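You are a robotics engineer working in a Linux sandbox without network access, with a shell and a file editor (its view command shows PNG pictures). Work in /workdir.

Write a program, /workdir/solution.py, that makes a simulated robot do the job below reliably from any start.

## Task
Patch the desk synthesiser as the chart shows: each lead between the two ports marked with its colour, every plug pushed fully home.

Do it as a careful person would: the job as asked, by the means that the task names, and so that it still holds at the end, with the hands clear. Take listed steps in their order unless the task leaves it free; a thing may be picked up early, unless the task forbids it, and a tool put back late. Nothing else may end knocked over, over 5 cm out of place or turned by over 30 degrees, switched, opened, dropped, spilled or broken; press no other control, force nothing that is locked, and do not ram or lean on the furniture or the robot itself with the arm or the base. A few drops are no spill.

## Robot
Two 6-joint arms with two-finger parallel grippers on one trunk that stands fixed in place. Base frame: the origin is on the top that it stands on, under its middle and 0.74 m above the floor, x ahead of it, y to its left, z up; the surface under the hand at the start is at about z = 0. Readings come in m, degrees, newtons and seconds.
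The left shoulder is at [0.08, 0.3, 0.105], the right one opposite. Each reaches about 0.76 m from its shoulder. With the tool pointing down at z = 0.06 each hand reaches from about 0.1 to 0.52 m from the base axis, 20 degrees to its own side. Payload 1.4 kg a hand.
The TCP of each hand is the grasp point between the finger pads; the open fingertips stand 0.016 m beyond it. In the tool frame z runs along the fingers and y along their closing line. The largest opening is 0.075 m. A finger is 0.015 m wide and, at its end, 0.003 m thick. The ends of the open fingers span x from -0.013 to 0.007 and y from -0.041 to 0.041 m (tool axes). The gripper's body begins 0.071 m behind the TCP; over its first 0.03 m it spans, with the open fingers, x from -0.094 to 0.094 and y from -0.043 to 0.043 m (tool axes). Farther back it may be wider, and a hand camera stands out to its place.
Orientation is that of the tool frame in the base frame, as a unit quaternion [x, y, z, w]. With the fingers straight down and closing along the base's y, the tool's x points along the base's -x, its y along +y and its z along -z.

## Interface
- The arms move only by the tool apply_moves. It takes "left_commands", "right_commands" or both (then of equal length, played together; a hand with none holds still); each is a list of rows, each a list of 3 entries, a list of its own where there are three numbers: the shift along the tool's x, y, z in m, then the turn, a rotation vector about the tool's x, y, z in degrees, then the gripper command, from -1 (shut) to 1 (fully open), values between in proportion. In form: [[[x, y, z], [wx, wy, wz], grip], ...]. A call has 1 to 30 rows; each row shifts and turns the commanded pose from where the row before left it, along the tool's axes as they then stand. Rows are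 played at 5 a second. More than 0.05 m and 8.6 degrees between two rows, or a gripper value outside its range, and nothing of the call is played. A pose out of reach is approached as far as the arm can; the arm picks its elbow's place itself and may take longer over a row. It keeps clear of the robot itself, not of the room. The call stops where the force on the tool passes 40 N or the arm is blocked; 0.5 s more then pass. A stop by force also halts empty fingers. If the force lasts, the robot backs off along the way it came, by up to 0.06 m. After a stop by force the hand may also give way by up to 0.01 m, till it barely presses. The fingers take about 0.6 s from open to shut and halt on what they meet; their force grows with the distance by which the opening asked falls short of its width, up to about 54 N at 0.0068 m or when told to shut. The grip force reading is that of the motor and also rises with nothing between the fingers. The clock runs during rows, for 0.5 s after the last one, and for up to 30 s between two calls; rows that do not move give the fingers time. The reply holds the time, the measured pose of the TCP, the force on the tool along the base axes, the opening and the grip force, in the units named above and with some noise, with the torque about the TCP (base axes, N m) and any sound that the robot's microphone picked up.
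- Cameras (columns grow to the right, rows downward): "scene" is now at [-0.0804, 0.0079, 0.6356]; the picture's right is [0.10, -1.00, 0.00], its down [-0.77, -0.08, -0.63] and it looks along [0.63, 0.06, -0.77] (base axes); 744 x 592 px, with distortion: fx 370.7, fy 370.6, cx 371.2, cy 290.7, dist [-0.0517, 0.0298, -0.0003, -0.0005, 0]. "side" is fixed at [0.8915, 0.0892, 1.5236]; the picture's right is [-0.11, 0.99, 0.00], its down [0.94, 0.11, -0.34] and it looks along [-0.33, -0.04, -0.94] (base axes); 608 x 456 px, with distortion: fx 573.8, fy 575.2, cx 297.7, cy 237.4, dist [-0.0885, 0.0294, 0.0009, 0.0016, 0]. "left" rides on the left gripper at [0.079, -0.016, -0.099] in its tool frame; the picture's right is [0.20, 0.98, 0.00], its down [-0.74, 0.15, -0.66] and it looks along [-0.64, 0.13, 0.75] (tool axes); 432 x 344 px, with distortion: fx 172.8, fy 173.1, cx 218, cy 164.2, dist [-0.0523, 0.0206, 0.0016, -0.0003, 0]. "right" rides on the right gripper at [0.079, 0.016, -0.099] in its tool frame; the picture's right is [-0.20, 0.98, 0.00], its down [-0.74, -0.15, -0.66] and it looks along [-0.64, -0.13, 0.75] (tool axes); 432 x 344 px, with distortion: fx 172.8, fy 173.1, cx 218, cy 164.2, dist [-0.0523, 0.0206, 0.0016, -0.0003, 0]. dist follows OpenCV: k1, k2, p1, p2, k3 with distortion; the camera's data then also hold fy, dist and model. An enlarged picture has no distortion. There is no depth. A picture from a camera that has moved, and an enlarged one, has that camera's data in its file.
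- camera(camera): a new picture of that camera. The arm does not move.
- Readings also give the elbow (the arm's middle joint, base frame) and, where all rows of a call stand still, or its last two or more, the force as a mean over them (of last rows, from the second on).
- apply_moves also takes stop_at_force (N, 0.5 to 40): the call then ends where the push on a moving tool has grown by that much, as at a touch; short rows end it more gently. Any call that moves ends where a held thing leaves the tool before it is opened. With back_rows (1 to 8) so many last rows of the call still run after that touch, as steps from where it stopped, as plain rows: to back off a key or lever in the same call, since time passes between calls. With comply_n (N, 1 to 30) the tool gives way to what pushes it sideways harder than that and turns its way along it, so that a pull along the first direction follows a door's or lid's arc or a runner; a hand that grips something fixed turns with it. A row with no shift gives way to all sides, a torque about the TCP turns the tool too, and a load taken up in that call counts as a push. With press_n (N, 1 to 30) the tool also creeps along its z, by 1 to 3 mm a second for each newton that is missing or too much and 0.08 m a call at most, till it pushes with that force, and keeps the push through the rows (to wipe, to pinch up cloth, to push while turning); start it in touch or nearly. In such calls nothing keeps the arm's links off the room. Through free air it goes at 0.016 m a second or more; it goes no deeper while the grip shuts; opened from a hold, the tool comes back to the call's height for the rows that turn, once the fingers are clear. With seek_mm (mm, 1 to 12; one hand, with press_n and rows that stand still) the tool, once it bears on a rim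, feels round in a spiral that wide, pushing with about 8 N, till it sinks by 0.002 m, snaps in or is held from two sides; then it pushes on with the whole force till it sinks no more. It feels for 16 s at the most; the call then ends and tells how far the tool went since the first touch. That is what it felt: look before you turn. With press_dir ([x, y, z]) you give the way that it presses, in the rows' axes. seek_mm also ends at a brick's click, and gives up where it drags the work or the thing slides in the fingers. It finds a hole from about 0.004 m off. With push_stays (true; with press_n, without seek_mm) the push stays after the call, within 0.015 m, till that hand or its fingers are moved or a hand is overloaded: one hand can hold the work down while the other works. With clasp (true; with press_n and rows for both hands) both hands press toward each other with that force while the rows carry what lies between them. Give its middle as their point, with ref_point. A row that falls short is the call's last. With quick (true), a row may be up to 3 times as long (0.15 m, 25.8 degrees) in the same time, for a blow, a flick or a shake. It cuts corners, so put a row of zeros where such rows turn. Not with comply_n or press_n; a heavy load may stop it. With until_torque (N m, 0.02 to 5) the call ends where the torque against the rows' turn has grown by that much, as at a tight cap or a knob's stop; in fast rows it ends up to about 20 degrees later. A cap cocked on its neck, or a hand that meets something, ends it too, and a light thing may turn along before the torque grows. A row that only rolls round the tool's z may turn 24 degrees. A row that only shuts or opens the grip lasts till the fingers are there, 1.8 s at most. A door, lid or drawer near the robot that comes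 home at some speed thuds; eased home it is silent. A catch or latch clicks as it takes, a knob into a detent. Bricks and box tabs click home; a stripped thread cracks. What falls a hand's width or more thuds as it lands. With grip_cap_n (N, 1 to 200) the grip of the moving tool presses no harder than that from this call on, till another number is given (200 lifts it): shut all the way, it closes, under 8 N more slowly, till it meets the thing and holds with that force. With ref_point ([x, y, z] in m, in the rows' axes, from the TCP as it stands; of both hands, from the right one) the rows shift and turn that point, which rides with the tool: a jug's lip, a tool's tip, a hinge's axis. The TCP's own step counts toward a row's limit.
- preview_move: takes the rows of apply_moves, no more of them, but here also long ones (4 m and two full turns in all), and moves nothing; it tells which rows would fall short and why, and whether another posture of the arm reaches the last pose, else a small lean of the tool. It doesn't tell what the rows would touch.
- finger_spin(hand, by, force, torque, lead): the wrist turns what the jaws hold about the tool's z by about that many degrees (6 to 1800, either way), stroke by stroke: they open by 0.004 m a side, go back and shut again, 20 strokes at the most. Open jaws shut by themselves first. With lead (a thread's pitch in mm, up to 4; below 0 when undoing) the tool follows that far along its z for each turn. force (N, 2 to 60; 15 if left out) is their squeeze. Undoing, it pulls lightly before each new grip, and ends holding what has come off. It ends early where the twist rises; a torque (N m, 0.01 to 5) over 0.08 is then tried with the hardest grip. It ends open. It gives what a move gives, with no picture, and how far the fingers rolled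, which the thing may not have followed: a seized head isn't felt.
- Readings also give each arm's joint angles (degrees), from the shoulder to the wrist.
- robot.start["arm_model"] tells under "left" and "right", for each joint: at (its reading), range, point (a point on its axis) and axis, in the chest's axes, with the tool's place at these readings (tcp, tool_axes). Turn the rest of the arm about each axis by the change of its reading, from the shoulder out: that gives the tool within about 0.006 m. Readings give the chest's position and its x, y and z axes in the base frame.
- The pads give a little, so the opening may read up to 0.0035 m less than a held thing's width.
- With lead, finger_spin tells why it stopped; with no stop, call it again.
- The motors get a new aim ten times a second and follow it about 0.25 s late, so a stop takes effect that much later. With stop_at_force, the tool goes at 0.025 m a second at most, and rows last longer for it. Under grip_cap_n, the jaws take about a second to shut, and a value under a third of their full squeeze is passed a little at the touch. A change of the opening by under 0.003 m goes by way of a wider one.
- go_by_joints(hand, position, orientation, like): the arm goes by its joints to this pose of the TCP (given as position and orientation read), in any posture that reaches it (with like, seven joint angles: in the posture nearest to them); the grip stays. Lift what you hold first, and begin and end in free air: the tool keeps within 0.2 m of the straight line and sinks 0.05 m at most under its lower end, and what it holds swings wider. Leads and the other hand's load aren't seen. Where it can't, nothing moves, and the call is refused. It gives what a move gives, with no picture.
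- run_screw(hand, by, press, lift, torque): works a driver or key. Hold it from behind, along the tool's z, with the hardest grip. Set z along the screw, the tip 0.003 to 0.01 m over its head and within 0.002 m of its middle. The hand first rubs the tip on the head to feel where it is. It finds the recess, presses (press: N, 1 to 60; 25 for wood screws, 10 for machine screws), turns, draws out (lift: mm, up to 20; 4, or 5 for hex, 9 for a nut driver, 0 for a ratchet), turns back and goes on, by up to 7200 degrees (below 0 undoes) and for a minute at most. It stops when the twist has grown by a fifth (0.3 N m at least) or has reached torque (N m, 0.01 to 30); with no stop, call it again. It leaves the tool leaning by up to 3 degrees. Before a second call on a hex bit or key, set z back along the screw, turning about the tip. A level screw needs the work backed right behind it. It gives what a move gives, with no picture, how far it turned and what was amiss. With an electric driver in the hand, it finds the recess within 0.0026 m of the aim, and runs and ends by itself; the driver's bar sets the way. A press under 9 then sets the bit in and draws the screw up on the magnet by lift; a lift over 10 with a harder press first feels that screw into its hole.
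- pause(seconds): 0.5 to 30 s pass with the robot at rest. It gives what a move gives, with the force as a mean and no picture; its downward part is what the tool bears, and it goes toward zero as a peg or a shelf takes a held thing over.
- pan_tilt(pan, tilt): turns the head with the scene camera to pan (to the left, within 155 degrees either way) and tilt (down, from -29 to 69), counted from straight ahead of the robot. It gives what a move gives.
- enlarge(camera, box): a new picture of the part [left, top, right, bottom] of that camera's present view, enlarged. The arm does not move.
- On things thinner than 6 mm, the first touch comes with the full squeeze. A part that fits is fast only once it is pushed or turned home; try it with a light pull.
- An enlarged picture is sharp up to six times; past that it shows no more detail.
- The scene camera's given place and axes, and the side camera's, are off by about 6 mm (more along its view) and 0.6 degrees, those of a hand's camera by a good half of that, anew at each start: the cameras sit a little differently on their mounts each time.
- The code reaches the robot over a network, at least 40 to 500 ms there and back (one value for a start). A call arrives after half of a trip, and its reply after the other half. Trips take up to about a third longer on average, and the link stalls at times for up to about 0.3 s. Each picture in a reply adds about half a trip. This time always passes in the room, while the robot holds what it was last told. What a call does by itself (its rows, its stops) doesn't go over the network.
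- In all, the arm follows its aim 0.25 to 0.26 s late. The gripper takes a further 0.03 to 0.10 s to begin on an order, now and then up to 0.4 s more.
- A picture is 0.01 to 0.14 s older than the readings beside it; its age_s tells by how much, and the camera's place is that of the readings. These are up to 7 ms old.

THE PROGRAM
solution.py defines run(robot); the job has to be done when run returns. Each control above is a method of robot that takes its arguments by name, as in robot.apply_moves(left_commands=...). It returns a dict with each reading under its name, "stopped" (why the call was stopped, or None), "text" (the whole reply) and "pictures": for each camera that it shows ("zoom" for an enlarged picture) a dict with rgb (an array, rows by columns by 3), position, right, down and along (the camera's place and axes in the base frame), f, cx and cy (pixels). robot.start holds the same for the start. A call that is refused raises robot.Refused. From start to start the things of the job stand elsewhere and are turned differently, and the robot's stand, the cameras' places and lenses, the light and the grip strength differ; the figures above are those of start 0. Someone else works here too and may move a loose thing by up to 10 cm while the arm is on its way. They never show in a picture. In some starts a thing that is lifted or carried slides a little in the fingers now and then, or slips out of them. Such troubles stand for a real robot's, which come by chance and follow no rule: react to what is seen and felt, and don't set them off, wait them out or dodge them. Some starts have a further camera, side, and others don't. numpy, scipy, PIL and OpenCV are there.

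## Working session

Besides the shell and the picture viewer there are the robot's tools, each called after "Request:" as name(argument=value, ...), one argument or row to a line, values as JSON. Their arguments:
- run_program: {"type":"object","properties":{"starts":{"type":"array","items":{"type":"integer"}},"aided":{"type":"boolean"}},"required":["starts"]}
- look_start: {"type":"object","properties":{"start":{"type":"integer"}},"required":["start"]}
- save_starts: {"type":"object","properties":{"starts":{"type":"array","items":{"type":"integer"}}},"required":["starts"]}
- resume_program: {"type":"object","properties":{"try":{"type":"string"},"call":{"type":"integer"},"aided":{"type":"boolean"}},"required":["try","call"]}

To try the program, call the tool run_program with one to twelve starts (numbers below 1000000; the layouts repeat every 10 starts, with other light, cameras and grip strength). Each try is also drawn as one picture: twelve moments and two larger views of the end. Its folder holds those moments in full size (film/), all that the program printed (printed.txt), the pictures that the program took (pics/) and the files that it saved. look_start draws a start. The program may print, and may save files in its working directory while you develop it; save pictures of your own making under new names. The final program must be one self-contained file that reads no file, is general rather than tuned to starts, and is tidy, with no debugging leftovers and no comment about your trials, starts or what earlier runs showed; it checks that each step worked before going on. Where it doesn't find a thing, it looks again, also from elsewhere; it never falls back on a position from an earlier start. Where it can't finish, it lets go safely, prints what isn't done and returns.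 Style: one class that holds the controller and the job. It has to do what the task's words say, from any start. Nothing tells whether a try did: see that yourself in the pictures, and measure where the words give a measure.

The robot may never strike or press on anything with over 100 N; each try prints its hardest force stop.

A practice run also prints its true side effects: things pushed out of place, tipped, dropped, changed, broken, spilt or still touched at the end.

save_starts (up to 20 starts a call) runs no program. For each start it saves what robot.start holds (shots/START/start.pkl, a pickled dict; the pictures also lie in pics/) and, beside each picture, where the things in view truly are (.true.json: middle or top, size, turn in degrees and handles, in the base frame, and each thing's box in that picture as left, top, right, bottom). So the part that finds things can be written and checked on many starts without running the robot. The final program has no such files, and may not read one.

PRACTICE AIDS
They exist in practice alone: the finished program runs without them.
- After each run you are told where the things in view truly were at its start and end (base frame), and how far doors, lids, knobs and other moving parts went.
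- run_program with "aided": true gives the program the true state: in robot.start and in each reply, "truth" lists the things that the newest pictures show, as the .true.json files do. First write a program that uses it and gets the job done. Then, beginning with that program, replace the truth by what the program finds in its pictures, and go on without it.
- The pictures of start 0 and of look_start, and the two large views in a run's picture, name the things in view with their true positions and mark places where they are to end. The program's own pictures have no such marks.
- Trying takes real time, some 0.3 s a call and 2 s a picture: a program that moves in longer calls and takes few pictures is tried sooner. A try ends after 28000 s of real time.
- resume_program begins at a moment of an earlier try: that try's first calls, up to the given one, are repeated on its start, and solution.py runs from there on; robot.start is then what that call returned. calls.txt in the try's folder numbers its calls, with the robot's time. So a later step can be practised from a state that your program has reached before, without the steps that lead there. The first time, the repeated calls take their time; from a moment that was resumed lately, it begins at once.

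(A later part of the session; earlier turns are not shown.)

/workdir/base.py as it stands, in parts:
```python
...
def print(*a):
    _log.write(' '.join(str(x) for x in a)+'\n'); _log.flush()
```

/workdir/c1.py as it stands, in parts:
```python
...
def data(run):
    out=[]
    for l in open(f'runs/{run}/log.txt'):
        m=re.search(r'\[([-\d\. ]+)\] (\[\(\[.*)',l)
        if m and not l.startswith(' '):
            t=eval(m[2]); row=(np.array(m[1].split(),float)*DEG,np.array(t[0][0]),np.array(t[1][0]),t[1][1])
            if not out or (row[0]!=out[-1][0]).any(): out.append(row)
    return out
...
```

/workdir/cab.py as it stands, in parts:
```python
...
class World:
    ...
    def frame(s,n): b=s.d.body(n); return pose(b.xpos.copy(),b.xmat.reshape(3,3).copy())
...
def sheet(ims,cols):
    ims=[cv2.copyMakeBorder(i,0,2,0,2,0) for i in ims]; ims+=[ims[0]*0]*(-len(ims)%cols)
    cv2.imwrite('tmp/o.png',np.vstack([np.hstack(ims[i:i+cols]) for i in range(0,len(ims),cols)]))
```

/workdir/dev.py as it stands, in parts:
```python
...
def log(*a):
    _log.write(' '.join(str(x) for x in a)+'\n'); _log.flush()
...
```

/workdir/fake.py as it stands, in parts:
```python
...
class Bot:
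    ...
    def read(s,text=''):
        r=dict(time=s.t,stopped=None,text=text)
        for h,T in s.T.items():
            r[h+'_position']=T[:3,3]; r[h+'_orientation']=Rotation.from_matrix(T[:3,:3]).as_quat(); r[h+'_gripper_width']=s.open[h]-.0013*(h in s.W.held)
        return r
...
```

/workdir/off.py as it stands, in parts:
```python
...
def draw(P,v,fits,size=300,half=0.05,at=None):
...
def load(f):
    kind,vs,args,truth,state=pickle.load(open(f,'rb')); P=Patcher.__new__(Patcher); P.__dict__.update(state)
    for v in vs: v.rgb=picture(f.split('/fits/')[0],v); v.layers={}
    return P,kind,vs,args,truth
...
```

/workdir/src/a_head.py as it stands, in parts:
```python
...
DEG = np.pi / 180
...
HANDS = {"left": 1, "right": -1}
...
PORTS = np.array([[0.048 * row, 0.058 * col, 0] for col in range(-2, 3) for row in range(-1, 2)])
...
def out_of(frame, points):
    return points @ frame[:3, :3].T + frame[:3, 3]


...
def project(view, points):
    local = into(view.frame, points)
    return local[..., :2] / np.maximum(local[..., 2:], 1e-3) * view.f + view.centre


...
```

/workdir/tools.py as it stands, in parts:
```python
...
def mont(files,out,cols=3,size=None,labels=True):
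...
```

```bash
cd /workdir; cat > lg.py <<'EOF'
"""one-line story of each try"""
import sys,glob,re
for d in sorted(glob.glob(f'runs/{sys.argv[1]}*'),key=lambda d:int(d.split('start')[-1])):
    out=[]; L=open(d+'/log.txt').read().split('\n'); n=0
    for l in L:
        m=re.match(r'\[#(\d+) t(\d+) r(\d+)\] (\w+) ?(.*)',l)
        if m:
            k=m[4]; last=m
            if k=='take': out.append('\n  #%s T:%s'%(m[1],m[5].split('@')[0]))
            elif k=='enter': out.append('#%s E%s%s'%(m[1],m[5][0],m[5].split()[1]))
            elif k in('catch','hand_over','set_down'): out.append('#%s %s'%(m[1],k))
            elif k=='SETBACK': out.append('#%s !![%s]'%(m[1],m[5]))
        elif 'gauge' in l and 'File' not in l and 'self.' not in l:
            w=l.split(); out.append('(%s h%s %s)'%(w[4][0],w[6],w[8]))
        elif 'TEXT' in l and "['heard: snap']" not in l: out.append('<%s>'%l.strip()[5:110])
        elif 'Error' in l or l.startswith('not done') or l.startswith('all '): out.append(l)
    print(d[5:],'t',last[2],'r',last[3],' '.join(out))
EOF
python3 lg.py 027
```

```text
027_start2 t 680 r 1139 
  #49 T:blue #64 catch #98 El13 (T h-0.8 0.56) #130 Er3 (F h12.8 0.38) 
  #159 T:blue #176 El10 (T h-0.8 0.46) 
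  #252 T:white #269 catch #288 Er7 #325 !![the white plug is not between the fingers] #331 El14 #393 !![the white plug does not go into its port] #395 El14 (T h-0.2 0.53) 
  #464 T:white #474 !![the white plug is not between the fingers]     if _fails[0]>=_fails[1]: raise RuntimeError('enough') RuntimeError: enough
027_start4 t 393 r 566 
  #47 T:blue #63 catch #91 El13 (T h0.0 0.58) #142 Er10 <188 ['the right upper arm leant on something, up to 37 N', 'hardest press of base, trunk or arm so far: 3> <189 ['the right upper arm leant on something, up to 39 N', 'hardest press of base, trunk or arm so far: 3> <190 ['the right upper arm leant on something, up to 39 N', 'hardest press of base, trunk or arm so far: 3> <191 ['the right upper arm leant on something, up to 39 N', 'hardest press of base, trunk or arm so far: 3> <192 ['the right upper arm leant on something, up to 40 N', 'hardest press of base, trunk or arm so far: 3> <193 ['the right upper arm leant on something, up to 40 N', 'hardest press of base, trunk or arm so far: 3> <194 ['the right upper arm leant on something, up to 41 N', 'hardest press of base, trunk or arm so far: 4> <195 ['the right upper arm leant on something, up to 42 N', 'hardest press of base, trunk or arm so far: 4> <196 ['the right upper arm leant on something, up to 44 N', 'hardest press of base, trunk or arm so far: 4> <197 ['the right upper arm leant on something, up to 45 N', 'hardest press of base, trunk or arm so far: 4> <200 ['the right upper arm leant on something, up to 45 N', 'hardest press of base, trunk or arm so far: 4> #200 !![the right arm fell short: stopped in row 4 (right hand): the arm was blocked (upper arm on something outside); the commanded pose is now the measured one] #202 Er0 #202 !![the blue plug sits too askew in the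 fingers] #204 Er0 #204 !![the blue plug sits too askew in the fingers]     if _fails[0]>=_fails[1]: raise RuntimeError('enough') RuntimeError: enough
027_start5 t 441 r 699 
  #50 T:blue #65 catch #89 El13 (T h-0.8 0.58) #160 Er10 #208 !![the blue plug does not show in the fingers] #210 !![the blue plug does not show in the fingers] #212 Er3 (F h13.8 0.37) 
  #243 T:blue #257 El10 <258 ['stopped in row 15 (left hand): the force on the tool passed its limit at 40 N (the readings are fro> #258 !![the left arm fell short: stopped in row 15 (left hand): the force on the tool passed its limit at 40 N (the readings are from after the stop); the commanded pose is now the measured one]     if _fails[0]>=_fails[1]: raise RuntimeError('enough') RuntimeError: enough
027_start7 t 723 r 1267 
  #47 T:blue #61 catch #89 El13 (T h-0.5 0.50) #142 Er4 (F h11.8 0.32) 
  #196 T:blue #211 Er10 (T h-0.8 0.41) 
  #271 T:white #284 catch #308 hand_over #315 catch #322 !![the hanging white plug does not show] #325 catch #349 Er7 #429 !![the white plug does not go into its port] #435 Er7 <481 ['the right upper arm leant on something, up to 4 N']> (T h0.5 0.51) #485 El14 (T h-0.5 0.51)
027_start9 t 574 r 933 
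  #50 T:blue #65 catch #94 El13 (T h-0.8 0.51) #131 Er3 (F h12.5 0.35) 
  #179 T:blue #195 El10 #253 !![the blue plug does not show in the fingers] #255 El10 (T h-0.2 0.39) 
  #303 T:white #320 !![the white plug does not show in the fingers] #322 !![the white plug does not show in the fingers]     if _fails[0]>=_fails[1]: raise RuntimeError('enough') RuntimeError: enough
027_start11 t 592 r 928 
  #52 T:blue #67 catch #86 Er3 (F h12.2 0.45) #120 El13 (T h-0.8 0.58) 
  #157 T:blue #173 El10 (T h-0.2 0.43) 
  #218 T:white #234 catch #258 Er7 <315 ['the right upper arm leant on something, up to 6 N']> #319 !![the white plug is not between the fingers] #325 El14 (T h-0.2 0.53) 
  #360 T:white #368 !![the white plug is not between the fingers] 
  #374 T:white #382 !![the white plug is not between the fingers]     if _fails[0]>=_fails[1]: raise RuntimeError('enough') RuntimeError: enough
```

```bash
cd /workdir && cat > sn.py <<'EOF'
"""sn.py cols WxH run:key ... (key: substring, or -N for the last N)"""
import sys,glob,tools,cv2
cols,size=sys.argv[1:3]; size=tuple(map(int,size.split('x'))); ims=[]
for a in sys.argv[3:]:
    run,_,keys=a.partition(':')
    for d in sorted(glob.glob(f'runs/{run}' if '_' in run else f'runs/{run}_*')):
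        fs=sorted(glob.glob(d+'/snaps/*'))
        fs=fs[int(keys):] if keys.startswith('-') else [f for f in fs if any(k in f.split('/')[-1] for k in keys.split(','))]
        for f in fs:
            im=cv2.resize(cv2.imread(f)[80:,50:-50],size,interpolation=3); cv2.putText(im,d.split('start')[-1]+':'+f.split('/')[-1][:-4].lstrip('0'),(2,13),0,.45,(0,255,255)); ims.append(im)
tools.mont(ims,'tmp/o.png',int(cols))
EOF
python3 sn.py 5 310x246 027_start2:enter,leave 027_start7:-1 027_start11:-1 027_start4:-2 027_start5:-4 027_start9:-1
```

```text
(no output)
```

View /workdir/tmp/o.png

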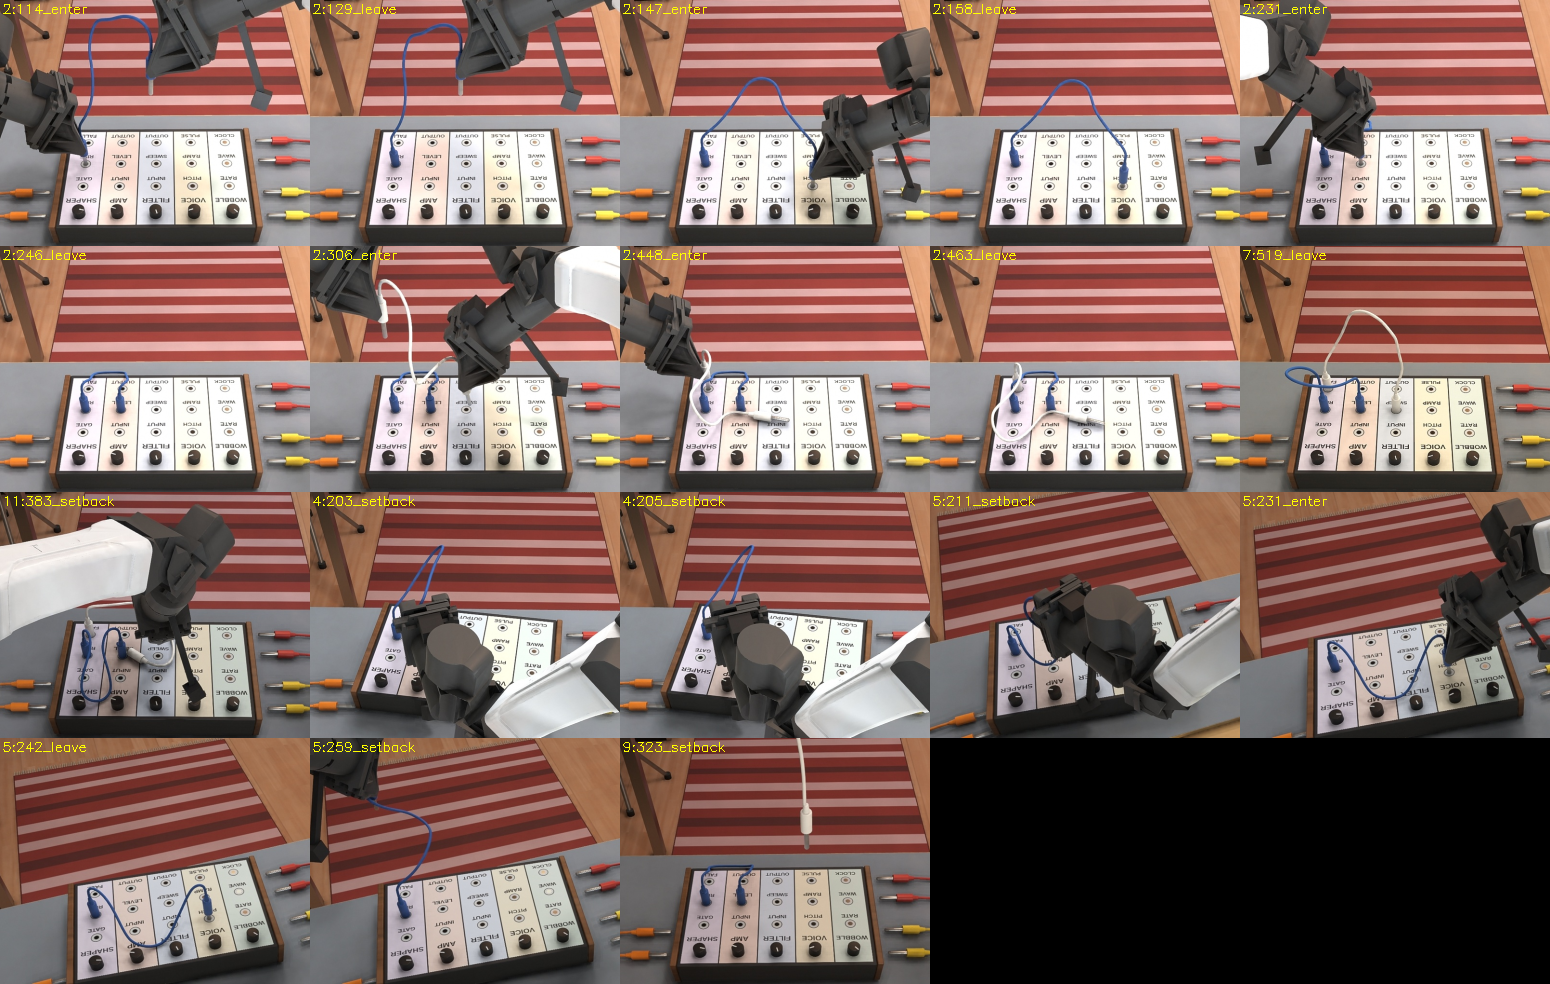

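```bash
cd /workdir && cat > part.sh <<'EOF'
#!/bin/bash
# part.sh run from to [width]
awk -v a=$2 -v b=$3 '/^\[#/{n=substr($1,3)+0} n>=a && n<b' runs/$1/log.txt | grep -v -E "SAVED|advance" | sed -e 's/  */ /g' -e 's/array//g' -e 's/\[ /[/g' -e 's/ \]/]/g' | cut -c1-${4:-150}
EOF
chmod +x part.sh; ./part.sh 027_start2 176 231 | grep -v steer | head -30; ./part.sh 027_start2 288 325 | head -50; grep -h "^chart" runs/027_*/log.txt | sed 's/{.*}//' ; grep -h "^synth" runs/027_*/log.txt
```

```text
[#176 t338 r474] enter left 10
 travel 177 left [-21. 13. 56. 86. -34. 53.] span 0.164 open 0.0126
 reg 180 20 [1.7 3. -0.5]
 fit [180, 181] c [0.445 0.0696 0.1122] ax [-0.02 -0.01 -1.] tilt 1 dr [0.6 -0.1 0.6] sc 0.48 0.78 [([0.451, 0.083, 0.113], 1)]
 held [-2.4 0.5 8.3] slant 40.6 skew -1.6 ('miss', ([-0.7, 4.4, 23.2])) q [-21. 20. 70. 64. -33. 52.]
 reg 184 17 [1.7 2.7 -0.8]
 fit [184, 185] c [0.4448 0.063 0.0948] ax [0.01 0.05 -1.] tilt 3 dr [0.4 -0.1 0.5] sc 0.32 0.73 [([0.451, 0.077, 0.096], 2)]
 held [-2.9 -0. 9.1] slant 42.4 skew -0.6 ('miss', ([0. , -0.2, 5.8])) q [-22. 21. 73. 60. -31. 52.]
 reg 195 15 [1.4 2.3 -1.3]
 fit [195, 196] c [0.4468 0.0571 0.0801] ax [-0. 0.08 -1.] tilt 5 dr [0.3 0.1 0.] sc 0.33 0.71 [([0.45, 0.078, 0.083], 1)]
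 held [-7.3 0.9 16.4] slant 46.6 skew -0.3 ('miss', ([1.5, -4.9, -8.8])) q [-21. 21. 77. 56. -33. 52.]
 reg 199 20 [0.9 1. -0.9]
 fit [199, 200] c [0.441 0.069 0.1078] ax [0.02 -0.09 -1.] tilt 5 dr [0.1 -0. 0.1] sc 0.61 0.76 [([0.447, 0.082, 0.108], 5)]
 held [-2.4 -0. 7.8] slant 40.4 skew -0.4 ('miss', ([-3.7, 1.3, 18.9])) q [-19. 18. 76. 58. -37. 52.]
 reg 203 17 [0.7 1.1 -0.6]
 fit [203, 204] c [0.4443 0.0646 0.0967] ax [-0.01 0.02 -1.] tilt 1 dr [0.7 -0.2 0.9] sc 0.58 0.76 [([0.45, 0.078, 0.098], 1)]
 held [-2.6 0.3 8.5] slant 41.0 skew -1.1 ('miss', ([-1.3, 0.4, 7.7])) q [-22. 22. 71. 62. -32. 52.]
 reg 214 16 [1.1 2.1 -0.3]
 fit [214, 215] c [0.4467 0.0571 0.08] ax [0. 0.09 -1.] tilt 5 dr [0.3 0.1 0.] sc 0.40 0.70 [([0.45, 0.078, 0.083], 1)]
 held [-7. 0.8 16.] slant 45.6 skew -0.3 ('miss', ([1.6, -4.7, -8.8])) q [-22. 21. 76. 57. -32. 52.]
 reg 218 20 [0.9 1. -0.8]
 fit [218, 219] c [0.4426 0.0611 0.1019] ax [-0. -0.01 -1.] tilt 0 dr [0.2 0.2 0.] sc 0.25 0.69 [([0.447, 0.082, 0.104], 4)]
 held [-6.4 0.7 15.3] slant 44.3 skew -0.2 ('miss', ([-2.7, -3.8, 12.9])) q [-20. 19. 75. 59. -37. 52.]
 reg 222 21 [0.6 1.1 -0.6]
 fit [222, 223] c [0.4433 0.0713 0.1038] ax [0.01 -0.06 -1.] tilt 3 dr [0. -0. 0.] sc 0.62 0.73 [([0.449, 0.084, 0.104], 3)]
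 held [-2.5 0. 8.] slant 40.8 skew -0.5 ('miss', ([-1.5, 4.6, 14.9])) q [-20. 19. 75. 59. -36. 53.]
 reg 229 13 [1.3 2.2 -0.7]
 fit [229, 230] c [0.445 0.064 0.0787] ax [0. 0.02 -1.] tilt 1 dr [-0. -0. -0.] sc 0.42 0.75 [([0.451, 0.078, 0.079], 1)]
 held [-2.8 -0.1 8.5] slant 41.7 skew -0.3 ('miss', ([-0.1, -0. , -10.3])) q [-22. 22. 76. 57. -32. 52.]
[#288 t482 r758] enter right 7
 travel 289 right [33. 47. 8. 87. 29. -44.] span 0.098 open 0.0129
 reg 292 17 [-0.3 -0.4 -2.2]
 fit [292, 293] c [0.4411 0.0059 0.0916] ax [-0.01 0.03 -1.] tilt 2 dr [-0. -0. -0.1] sc 0.33 0.51 [([0.447, 0.02, 0.107], 16)]
 held [14.1 -0.1 18.1] slant 37.7 skew -2.0 ('miss', ([-4.6, 0.2, 2.7])) q [34. 36. 47. 70. 29. -44.]
 steer 294 [4.1 2.5 6.4] moved [6.6 -0.3 17.3] lag [0.2 1.3 -1.3 0.8 0.1 -0.7] F [-6.4, -3.0, -0.2]
 steer 295 [-2.5 2.8 -10.9] moved [-1.9 2.2 -9.3] lag [0.3 1. -0.5 0. -0.2 -0.3] F [-7.8, -4.0, -0.1]
 reg 296 15 [0. -0.3 -1.7]
 fit [296, 297] c [0.446 0.0056 0.0977] ax [-0.03 -0.14 -0.99] tilt 8 dr [0.1 -0.1 0.] sc 0.37 0.47 [([0.452, 0.021, 0.116], 18)]
 held [15.3 -0.2 20.1] slant 45.2 skew -1.1 ('miss', ([-0.3, -5.7, 9.1])) q [34. 39. 38. 76. 27. -44.]
 steer 298 [-1.6 -3.1 -3.9] moved [-2.4 0.9 -13.2] lag [-0.3 -0.5 0.3 -0.4 0.4 0.3] F [6.1, 3.8, 2.1]
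 steer 299 [0.8 -4. 9.4] moved [0.6 -3.6 3.4] lag [-0.4 -1.2 0.4 -0.6 0.6 0.3] F [2.3, 1.9, -0.7]
 steer 300 [0.1 -0.4 4.9] moved [0.1 -0.6 6.5] lag [-0.4 -1.1 0.6 -0.8 0.7 0.2] F [3.0, 1.0, -0.5]
 steer 301 [0.1 0.1 -6.6] moved [0.2 0. -4.4] lag [-0.5 -1.1 1. -1.2 0.9 0.1] F [5.3, 3.1, 1.5]
 steer 302 [-0.1 0.1 -6.2] moved [-0.2 -0.1 -6.1] lag [-0.3 -0.7 0.2 -0.4 0.6 -0.] F [6.3, 4.1, 1.7]
 steer 303 [0. 0.3 -3.1] moved [-0.7 0.2 -1.6] lag [-0.3 -0.3 -0.2 -0.1 0.4 -0.1] F [3.7, 1.7, 0.3]
 reg 304 17 [0.6 -0.8 -2.1]
 fit [304, 305] c [0.4456 0.0086 0.084] ax [-0.01 -0.06 -1.] tilt 4 dr [0.1 -0. -0.1] sc 0.33 0.62 [([0.451, 0.02, 0.1], 10)]
 held [12.2 -0.4 20.7] slant 48.5 skew -0.8 ('miss', ([-0.1, -0.1, -4.9])) q [32. 31. 59. 58. 33. -43.]
[#306 t499 r802] seat right [0.4449 0.008 0.0571]
[#306 t499 r802] push right [0.4449 0.008 0.0571] 2
 bear 307 1 tip [440.2 5.1 -14.8] F [3.1, 3.4, 1.6]
 bear 308 2 tip [440.3 5.1 -15.3] F [2.4, 1.7, 5.0]
 bear 309 3.5 tip [440.2 4.9 -15.7] F [2.7, 1.7, 6.2]
 bear 310 5 tip [439.3 5.7 -16.5] F [-0.7, -0.8, 6.7]
 bear 311 7 tip [439.9 4.3 -16.6] F [1.0, 1.1, 9.3]
 bear 312 9 tip [441.2 2.7 -17.6] F [0.6, 1.2, 9.1]
 bear 313 11 tip [439.8 3.6 -18.1] F [-0.4, -0.3, 11.8]
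 bear 314 13 tip [438.8 3.7 -18.8] F [0.7, 0.0, 15.4]
 bear 315 15 tip [439. 1.9 -19.7] F [-0.5, -0.7, 15.9]
 bear 316 17 tip [437.5 2.8 -20.5] F [-0.2, -0.4, 18.1]
 bear 317 19 tip [434.6 3.2 -22.7] F [-0.6, -0.9, 21.0]
 bear 318 22 tip [434. 2.8 -24.4] F [-0.3, 0.1, 23.2]
 bear 319 0 tip [440.4 5.9 -15.3] F [-2.2, -0.9, 0.7]
 fingers 320 (0.022,) 0.0218 0.1
 steer 322 [0.8 2.5 -8.7] moved [2.5 3.8 -4.6] lag [0.3 0.9 0.1 -0.2 -0.4 -0.4] F [-0.4, -0.7, 1.9]
 steer 323 [-1.7 -1.3 -4.] moved [-0.7 -0.8 -5.2] lag [0.2 0.5 0.6 -0.4 -0.1 -0.2] F [0.6, -1.5, 0.7]
 steer 324 [-1. -0.4 1.2] moved [-1.1 0.9 -0.1] lag [0. 0.2 0.9 -0.5 0.1 -0.] F [1.8, 1.4, 0.6]
 fingers 325 (0,) 0.0003 40.4
chart 44 True  (array([ 0.2589, -0.0167,  0.    ]), np.float64(-1.7789969515534487))
chart 42 True  (array([ 0.2531, -0.0019,  0.    ]), np.float64(-0.23048852135271258))
chart 40 True  (array([0.2806, 0.0299, 0.    ]), np.float64(0.4519387822082919))
chart 43 True  (array([ 0.265 , -0.0425,  0.    ]), np.float64(1.7673299115381595))
chart 40 True  (array([0.2621, 0.0069, 0.    ]), np.float64(0.5555710798985098))
chart 43 True  (array([ 0.2613, -0.0016,  0.    ]), np.float64(-4.104431357709634))
synth [0.4577 0.035  0.055 ] -0.38756795536371647
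synth [0.4453 0.0067 0.055 ] 0.1392004735983696
synth [0.4568 0.0283 0.055 ] -0.7035658636663265
synth [ 0.4613 -0.0887  0.055 ] -0.6617930366153543
synth [0.4476 0.0144 0.055 ] -0.3227156797197612
synth [0.4614 0.0111 0.055 ] 0.590705192660386
```

```bash
cd /workdir && cat > show.py <<'EOF'
"""show.py cols run:from-to[:step] ..."""
from off import *
import sys
ims=[]; size=int(os.environ.get('S',250))
for a in sys.argv[2:]:
  run,rng,*st=a.split(':'); lo,hi=map(int,rng.split('-'))
  for f in [f for f in sorted(glob.glob(f'runs/{run}/fits/*')) if lo<=int(f.split('/')[-1][:4])<=hi][::int(st[0]) if st else 1]:
    P,kind,vs,args,truth=load(f)
    for fit in args[-1]:
        for v in vs:
            g=SimpleNamespace(**fit.__dict__); g.point=g.point+getattr(g,'drift',0)*(v.camera in HANDS)
            im=draw(P,v,[g],size=size); cv2.putText(im,run.split('start')[1]+':'+f.split('/')[-1][:4],(2,size-5),0,.5,(0,255,255)); ims.append(im)
tools.mont(ims,'tmp/o.png',int(sys.argv[1]))
EOF
python3 show.py 6 027_start2:177-200 027_start2:289-306 027_start9:318-320 027_start7:315-322 027_start9:250-253
```

```text
(no output)
```

View /workdir/tmp/o.png

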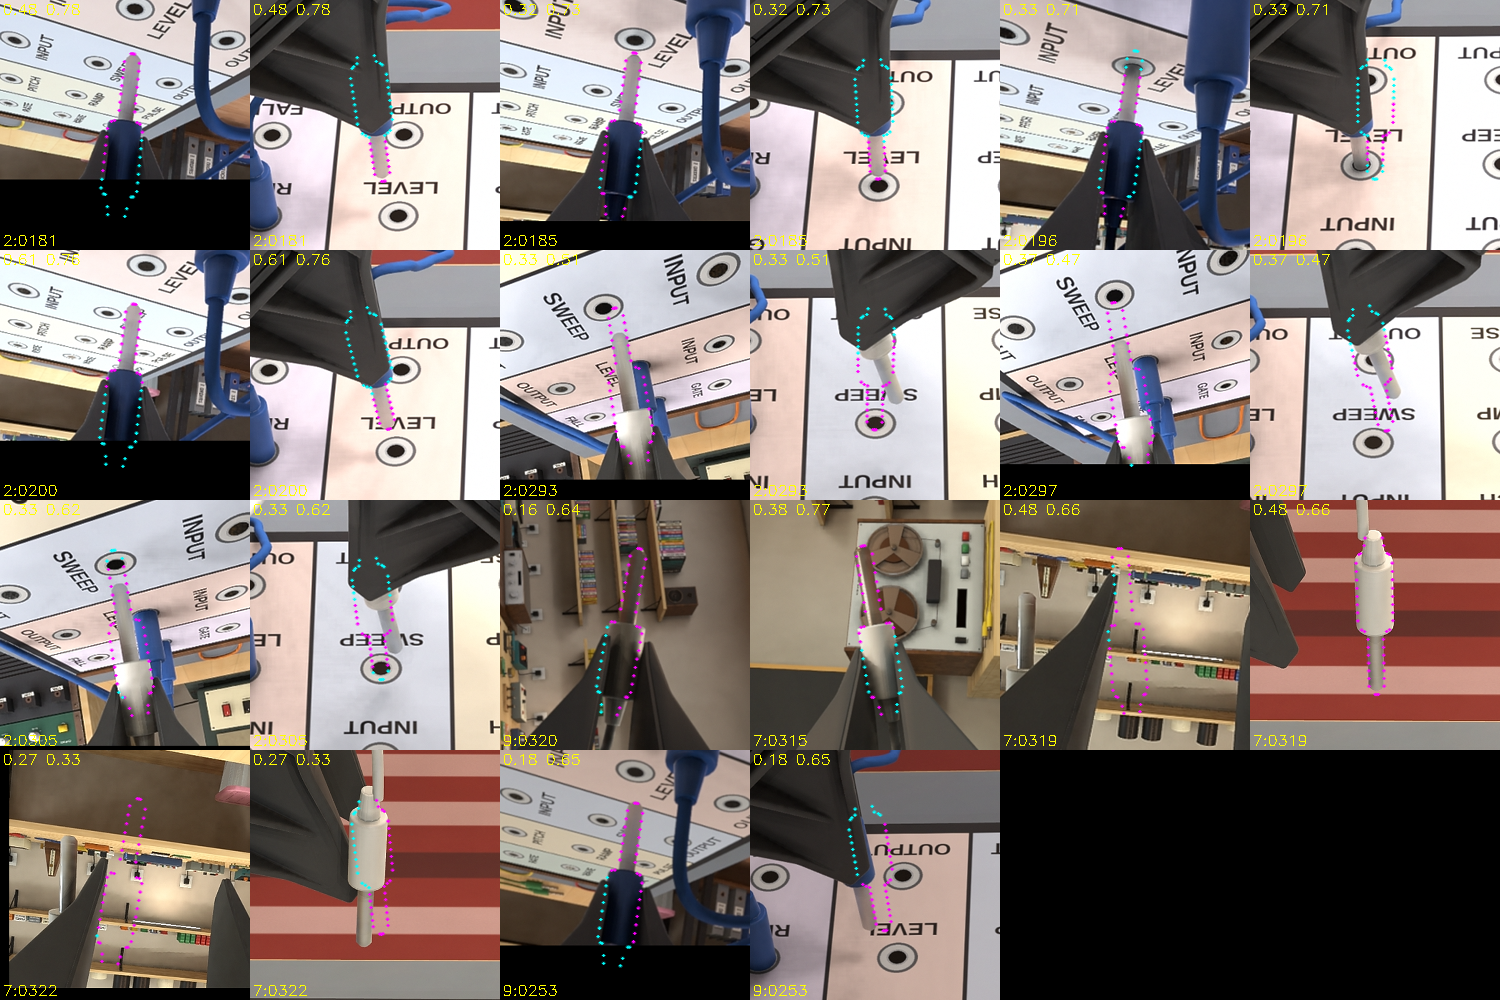

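```bash
cd /workdir && cat > e9.py <<'EOF'
from off import *
ims=[]
for f in sorted(glob.glob('runs/027_*/fits/*chart*')):
    P,kind,vs,args,truth=load(f); v=vs[0]; im=(v.rgb[...,::-1]*255).astype('u1').copy()
    c=project(v,out_of(P.chart,np.array([[0,-.21,0],[0,.21,0],[-.305,.21,0],[-.305,-.21,0]])))
    cv2.polylines(im,[c.round().astype(int)],True,(255,0,255))
    for u in project(v,out_of(P.synth,PORTS)): cv2.circle(im,tuple(np.clip(u,-999,999).round().astype(int)),1,(0,255,0),-1)
    ims.append(im); print(f[5:16],v.frame[:3,3],v.frame[:3,2],v.f,(P.arms['left'].errors[:6]/DEG).round(1),(P.arms['right'].errors[:1]/DEG).round(1),P.arms['right'].errors[9:11])
tools.mont(ims,'tmp/o.png',3)
EOF
python3 e9.py;  ./part.sh 027_start4 142 200 | grep -E "held|travel" | head -4;  ./part.sh 027_start7 211 250 | grep -E "held|travel" | head -4; ./part.sh 027_start7 435 485 | grep -E "held|travel|TEXT|fingers" | tail -5;  ./part.sh 027_start5 243 260 | tail -7
```

```text
027_start11 [0.3771 0.2214 0.2947] [-0.2355 -0.3045 -0.9229] 265.6 [-0.3  0.6  0.   1.8 -0.6 -4. ] [-0.4] [0.0103 0.0019]
027_start2/ [0.36   0.2037 0.2984] [-0.1773 -0.3138 -0.9328] 252.9 [ 0.4 -0.2 -0.4  0.7 -1.6 -0.6] [-0.5] [ 0.0004 -0.0175]
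027_start4/ [0.3704 0.1918 0.3284] [-0.0751 -0.588  -0.8054] 294.0 [-1.1 -0.4 -0.3 -0.   1.6  1.9] [-0.1] [0.016  0.0163]
027_start5/ [0.475  0.2503 0.232 ] [-0.362  -0.5433 -0.7575] 357.0 [-1.1  0.6 -0.9  4.8  0.8 -2. ] [-0.5] [-0.0029 -0.0069]
027_start7/ [0.4451 0.243  0.4295] [ 0.0561 -0.4107 -0.91  ] 340.8 [-0.3  0.8 -1.1  2.2  1.9  0.3] [-0.] [-0.0034 -0.0063]
027_start9/ [0.4336 0.2668 0.2665] [-0.2657 -0.5477 -0.7933] 373.2 [ 0.4 -0.5 -0.3  1.1  0.6  3.8] [0.4] [ 0.0257 -0.0109]
 travel 144 right [54. 19. 56. 46. -32. 23.] span 0.185 open 0.0127
 held [-1.2 0.1 19.7] slant 66.1 skew 1.1 ('miss', ([-2.6, -1.5, 23.3])) q [54. 19. 85. 16. -32. 22.]
 held [-1.5 0.1 20.1] slant 67.8 skew 1.2 ('miss', ([-0.7, 1.9, 8.9])) q [55. 20. 91. 5. -34. 20.]
 held [-0.6 0.3 18.] slant 54.5 skew 0.2 ('miss', ([8.2, 1. , -5.5])) q [55. 21. 96. -2. -35. 19.]
 travel 213 right [36. 49. 8. 87. 34. -41.] span 0.145 open 0.0125
 held [0. 0.2 10.3] slant 46.8 skew 0.6 ('miss', ([0.8, -5.5, 7.2])) q [36. 38. 49. 59. 33. -41.]
 held [-0.3 0.5 9.7] slant 45.2 skew 0.1 ('miss', ([-2.3, 3.9, 11.3])) q [37. 37. 51. 56. 34. -41.]
 held [-3.9 -0.5 16.8] slant 48.4 skew 0.3 ('miss', ([1.1, 5.4, -7.9])) q [37. 38. 52. 55. 33. -41.]
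 TEXT 477 ['heard: snap']
 fingers 479 (0.024,) 0.0238 0.2
 TEXT 481 ['the right upper arm leant on something, up to 4 N']
 travel 482 right [0. -12. 82. 70. 0. 0.] span 0.000 open 0.0238
 held [-2.4 -0.1 14.4] slant 59.2 skew -0.2 q [-6. 17. 51. 86. -55. 62.]
 self.note(setback)
 ~~~~~~~~~^^^^^^^^^
 File "solution.py", line 1542, in _note
 if _fails[0]>=_fails[1]: raise RuntimeError('enough')
 ^^^^^^^^^^^^^^^^^^^^^^^^^^^^
RuntimeError: enough
```

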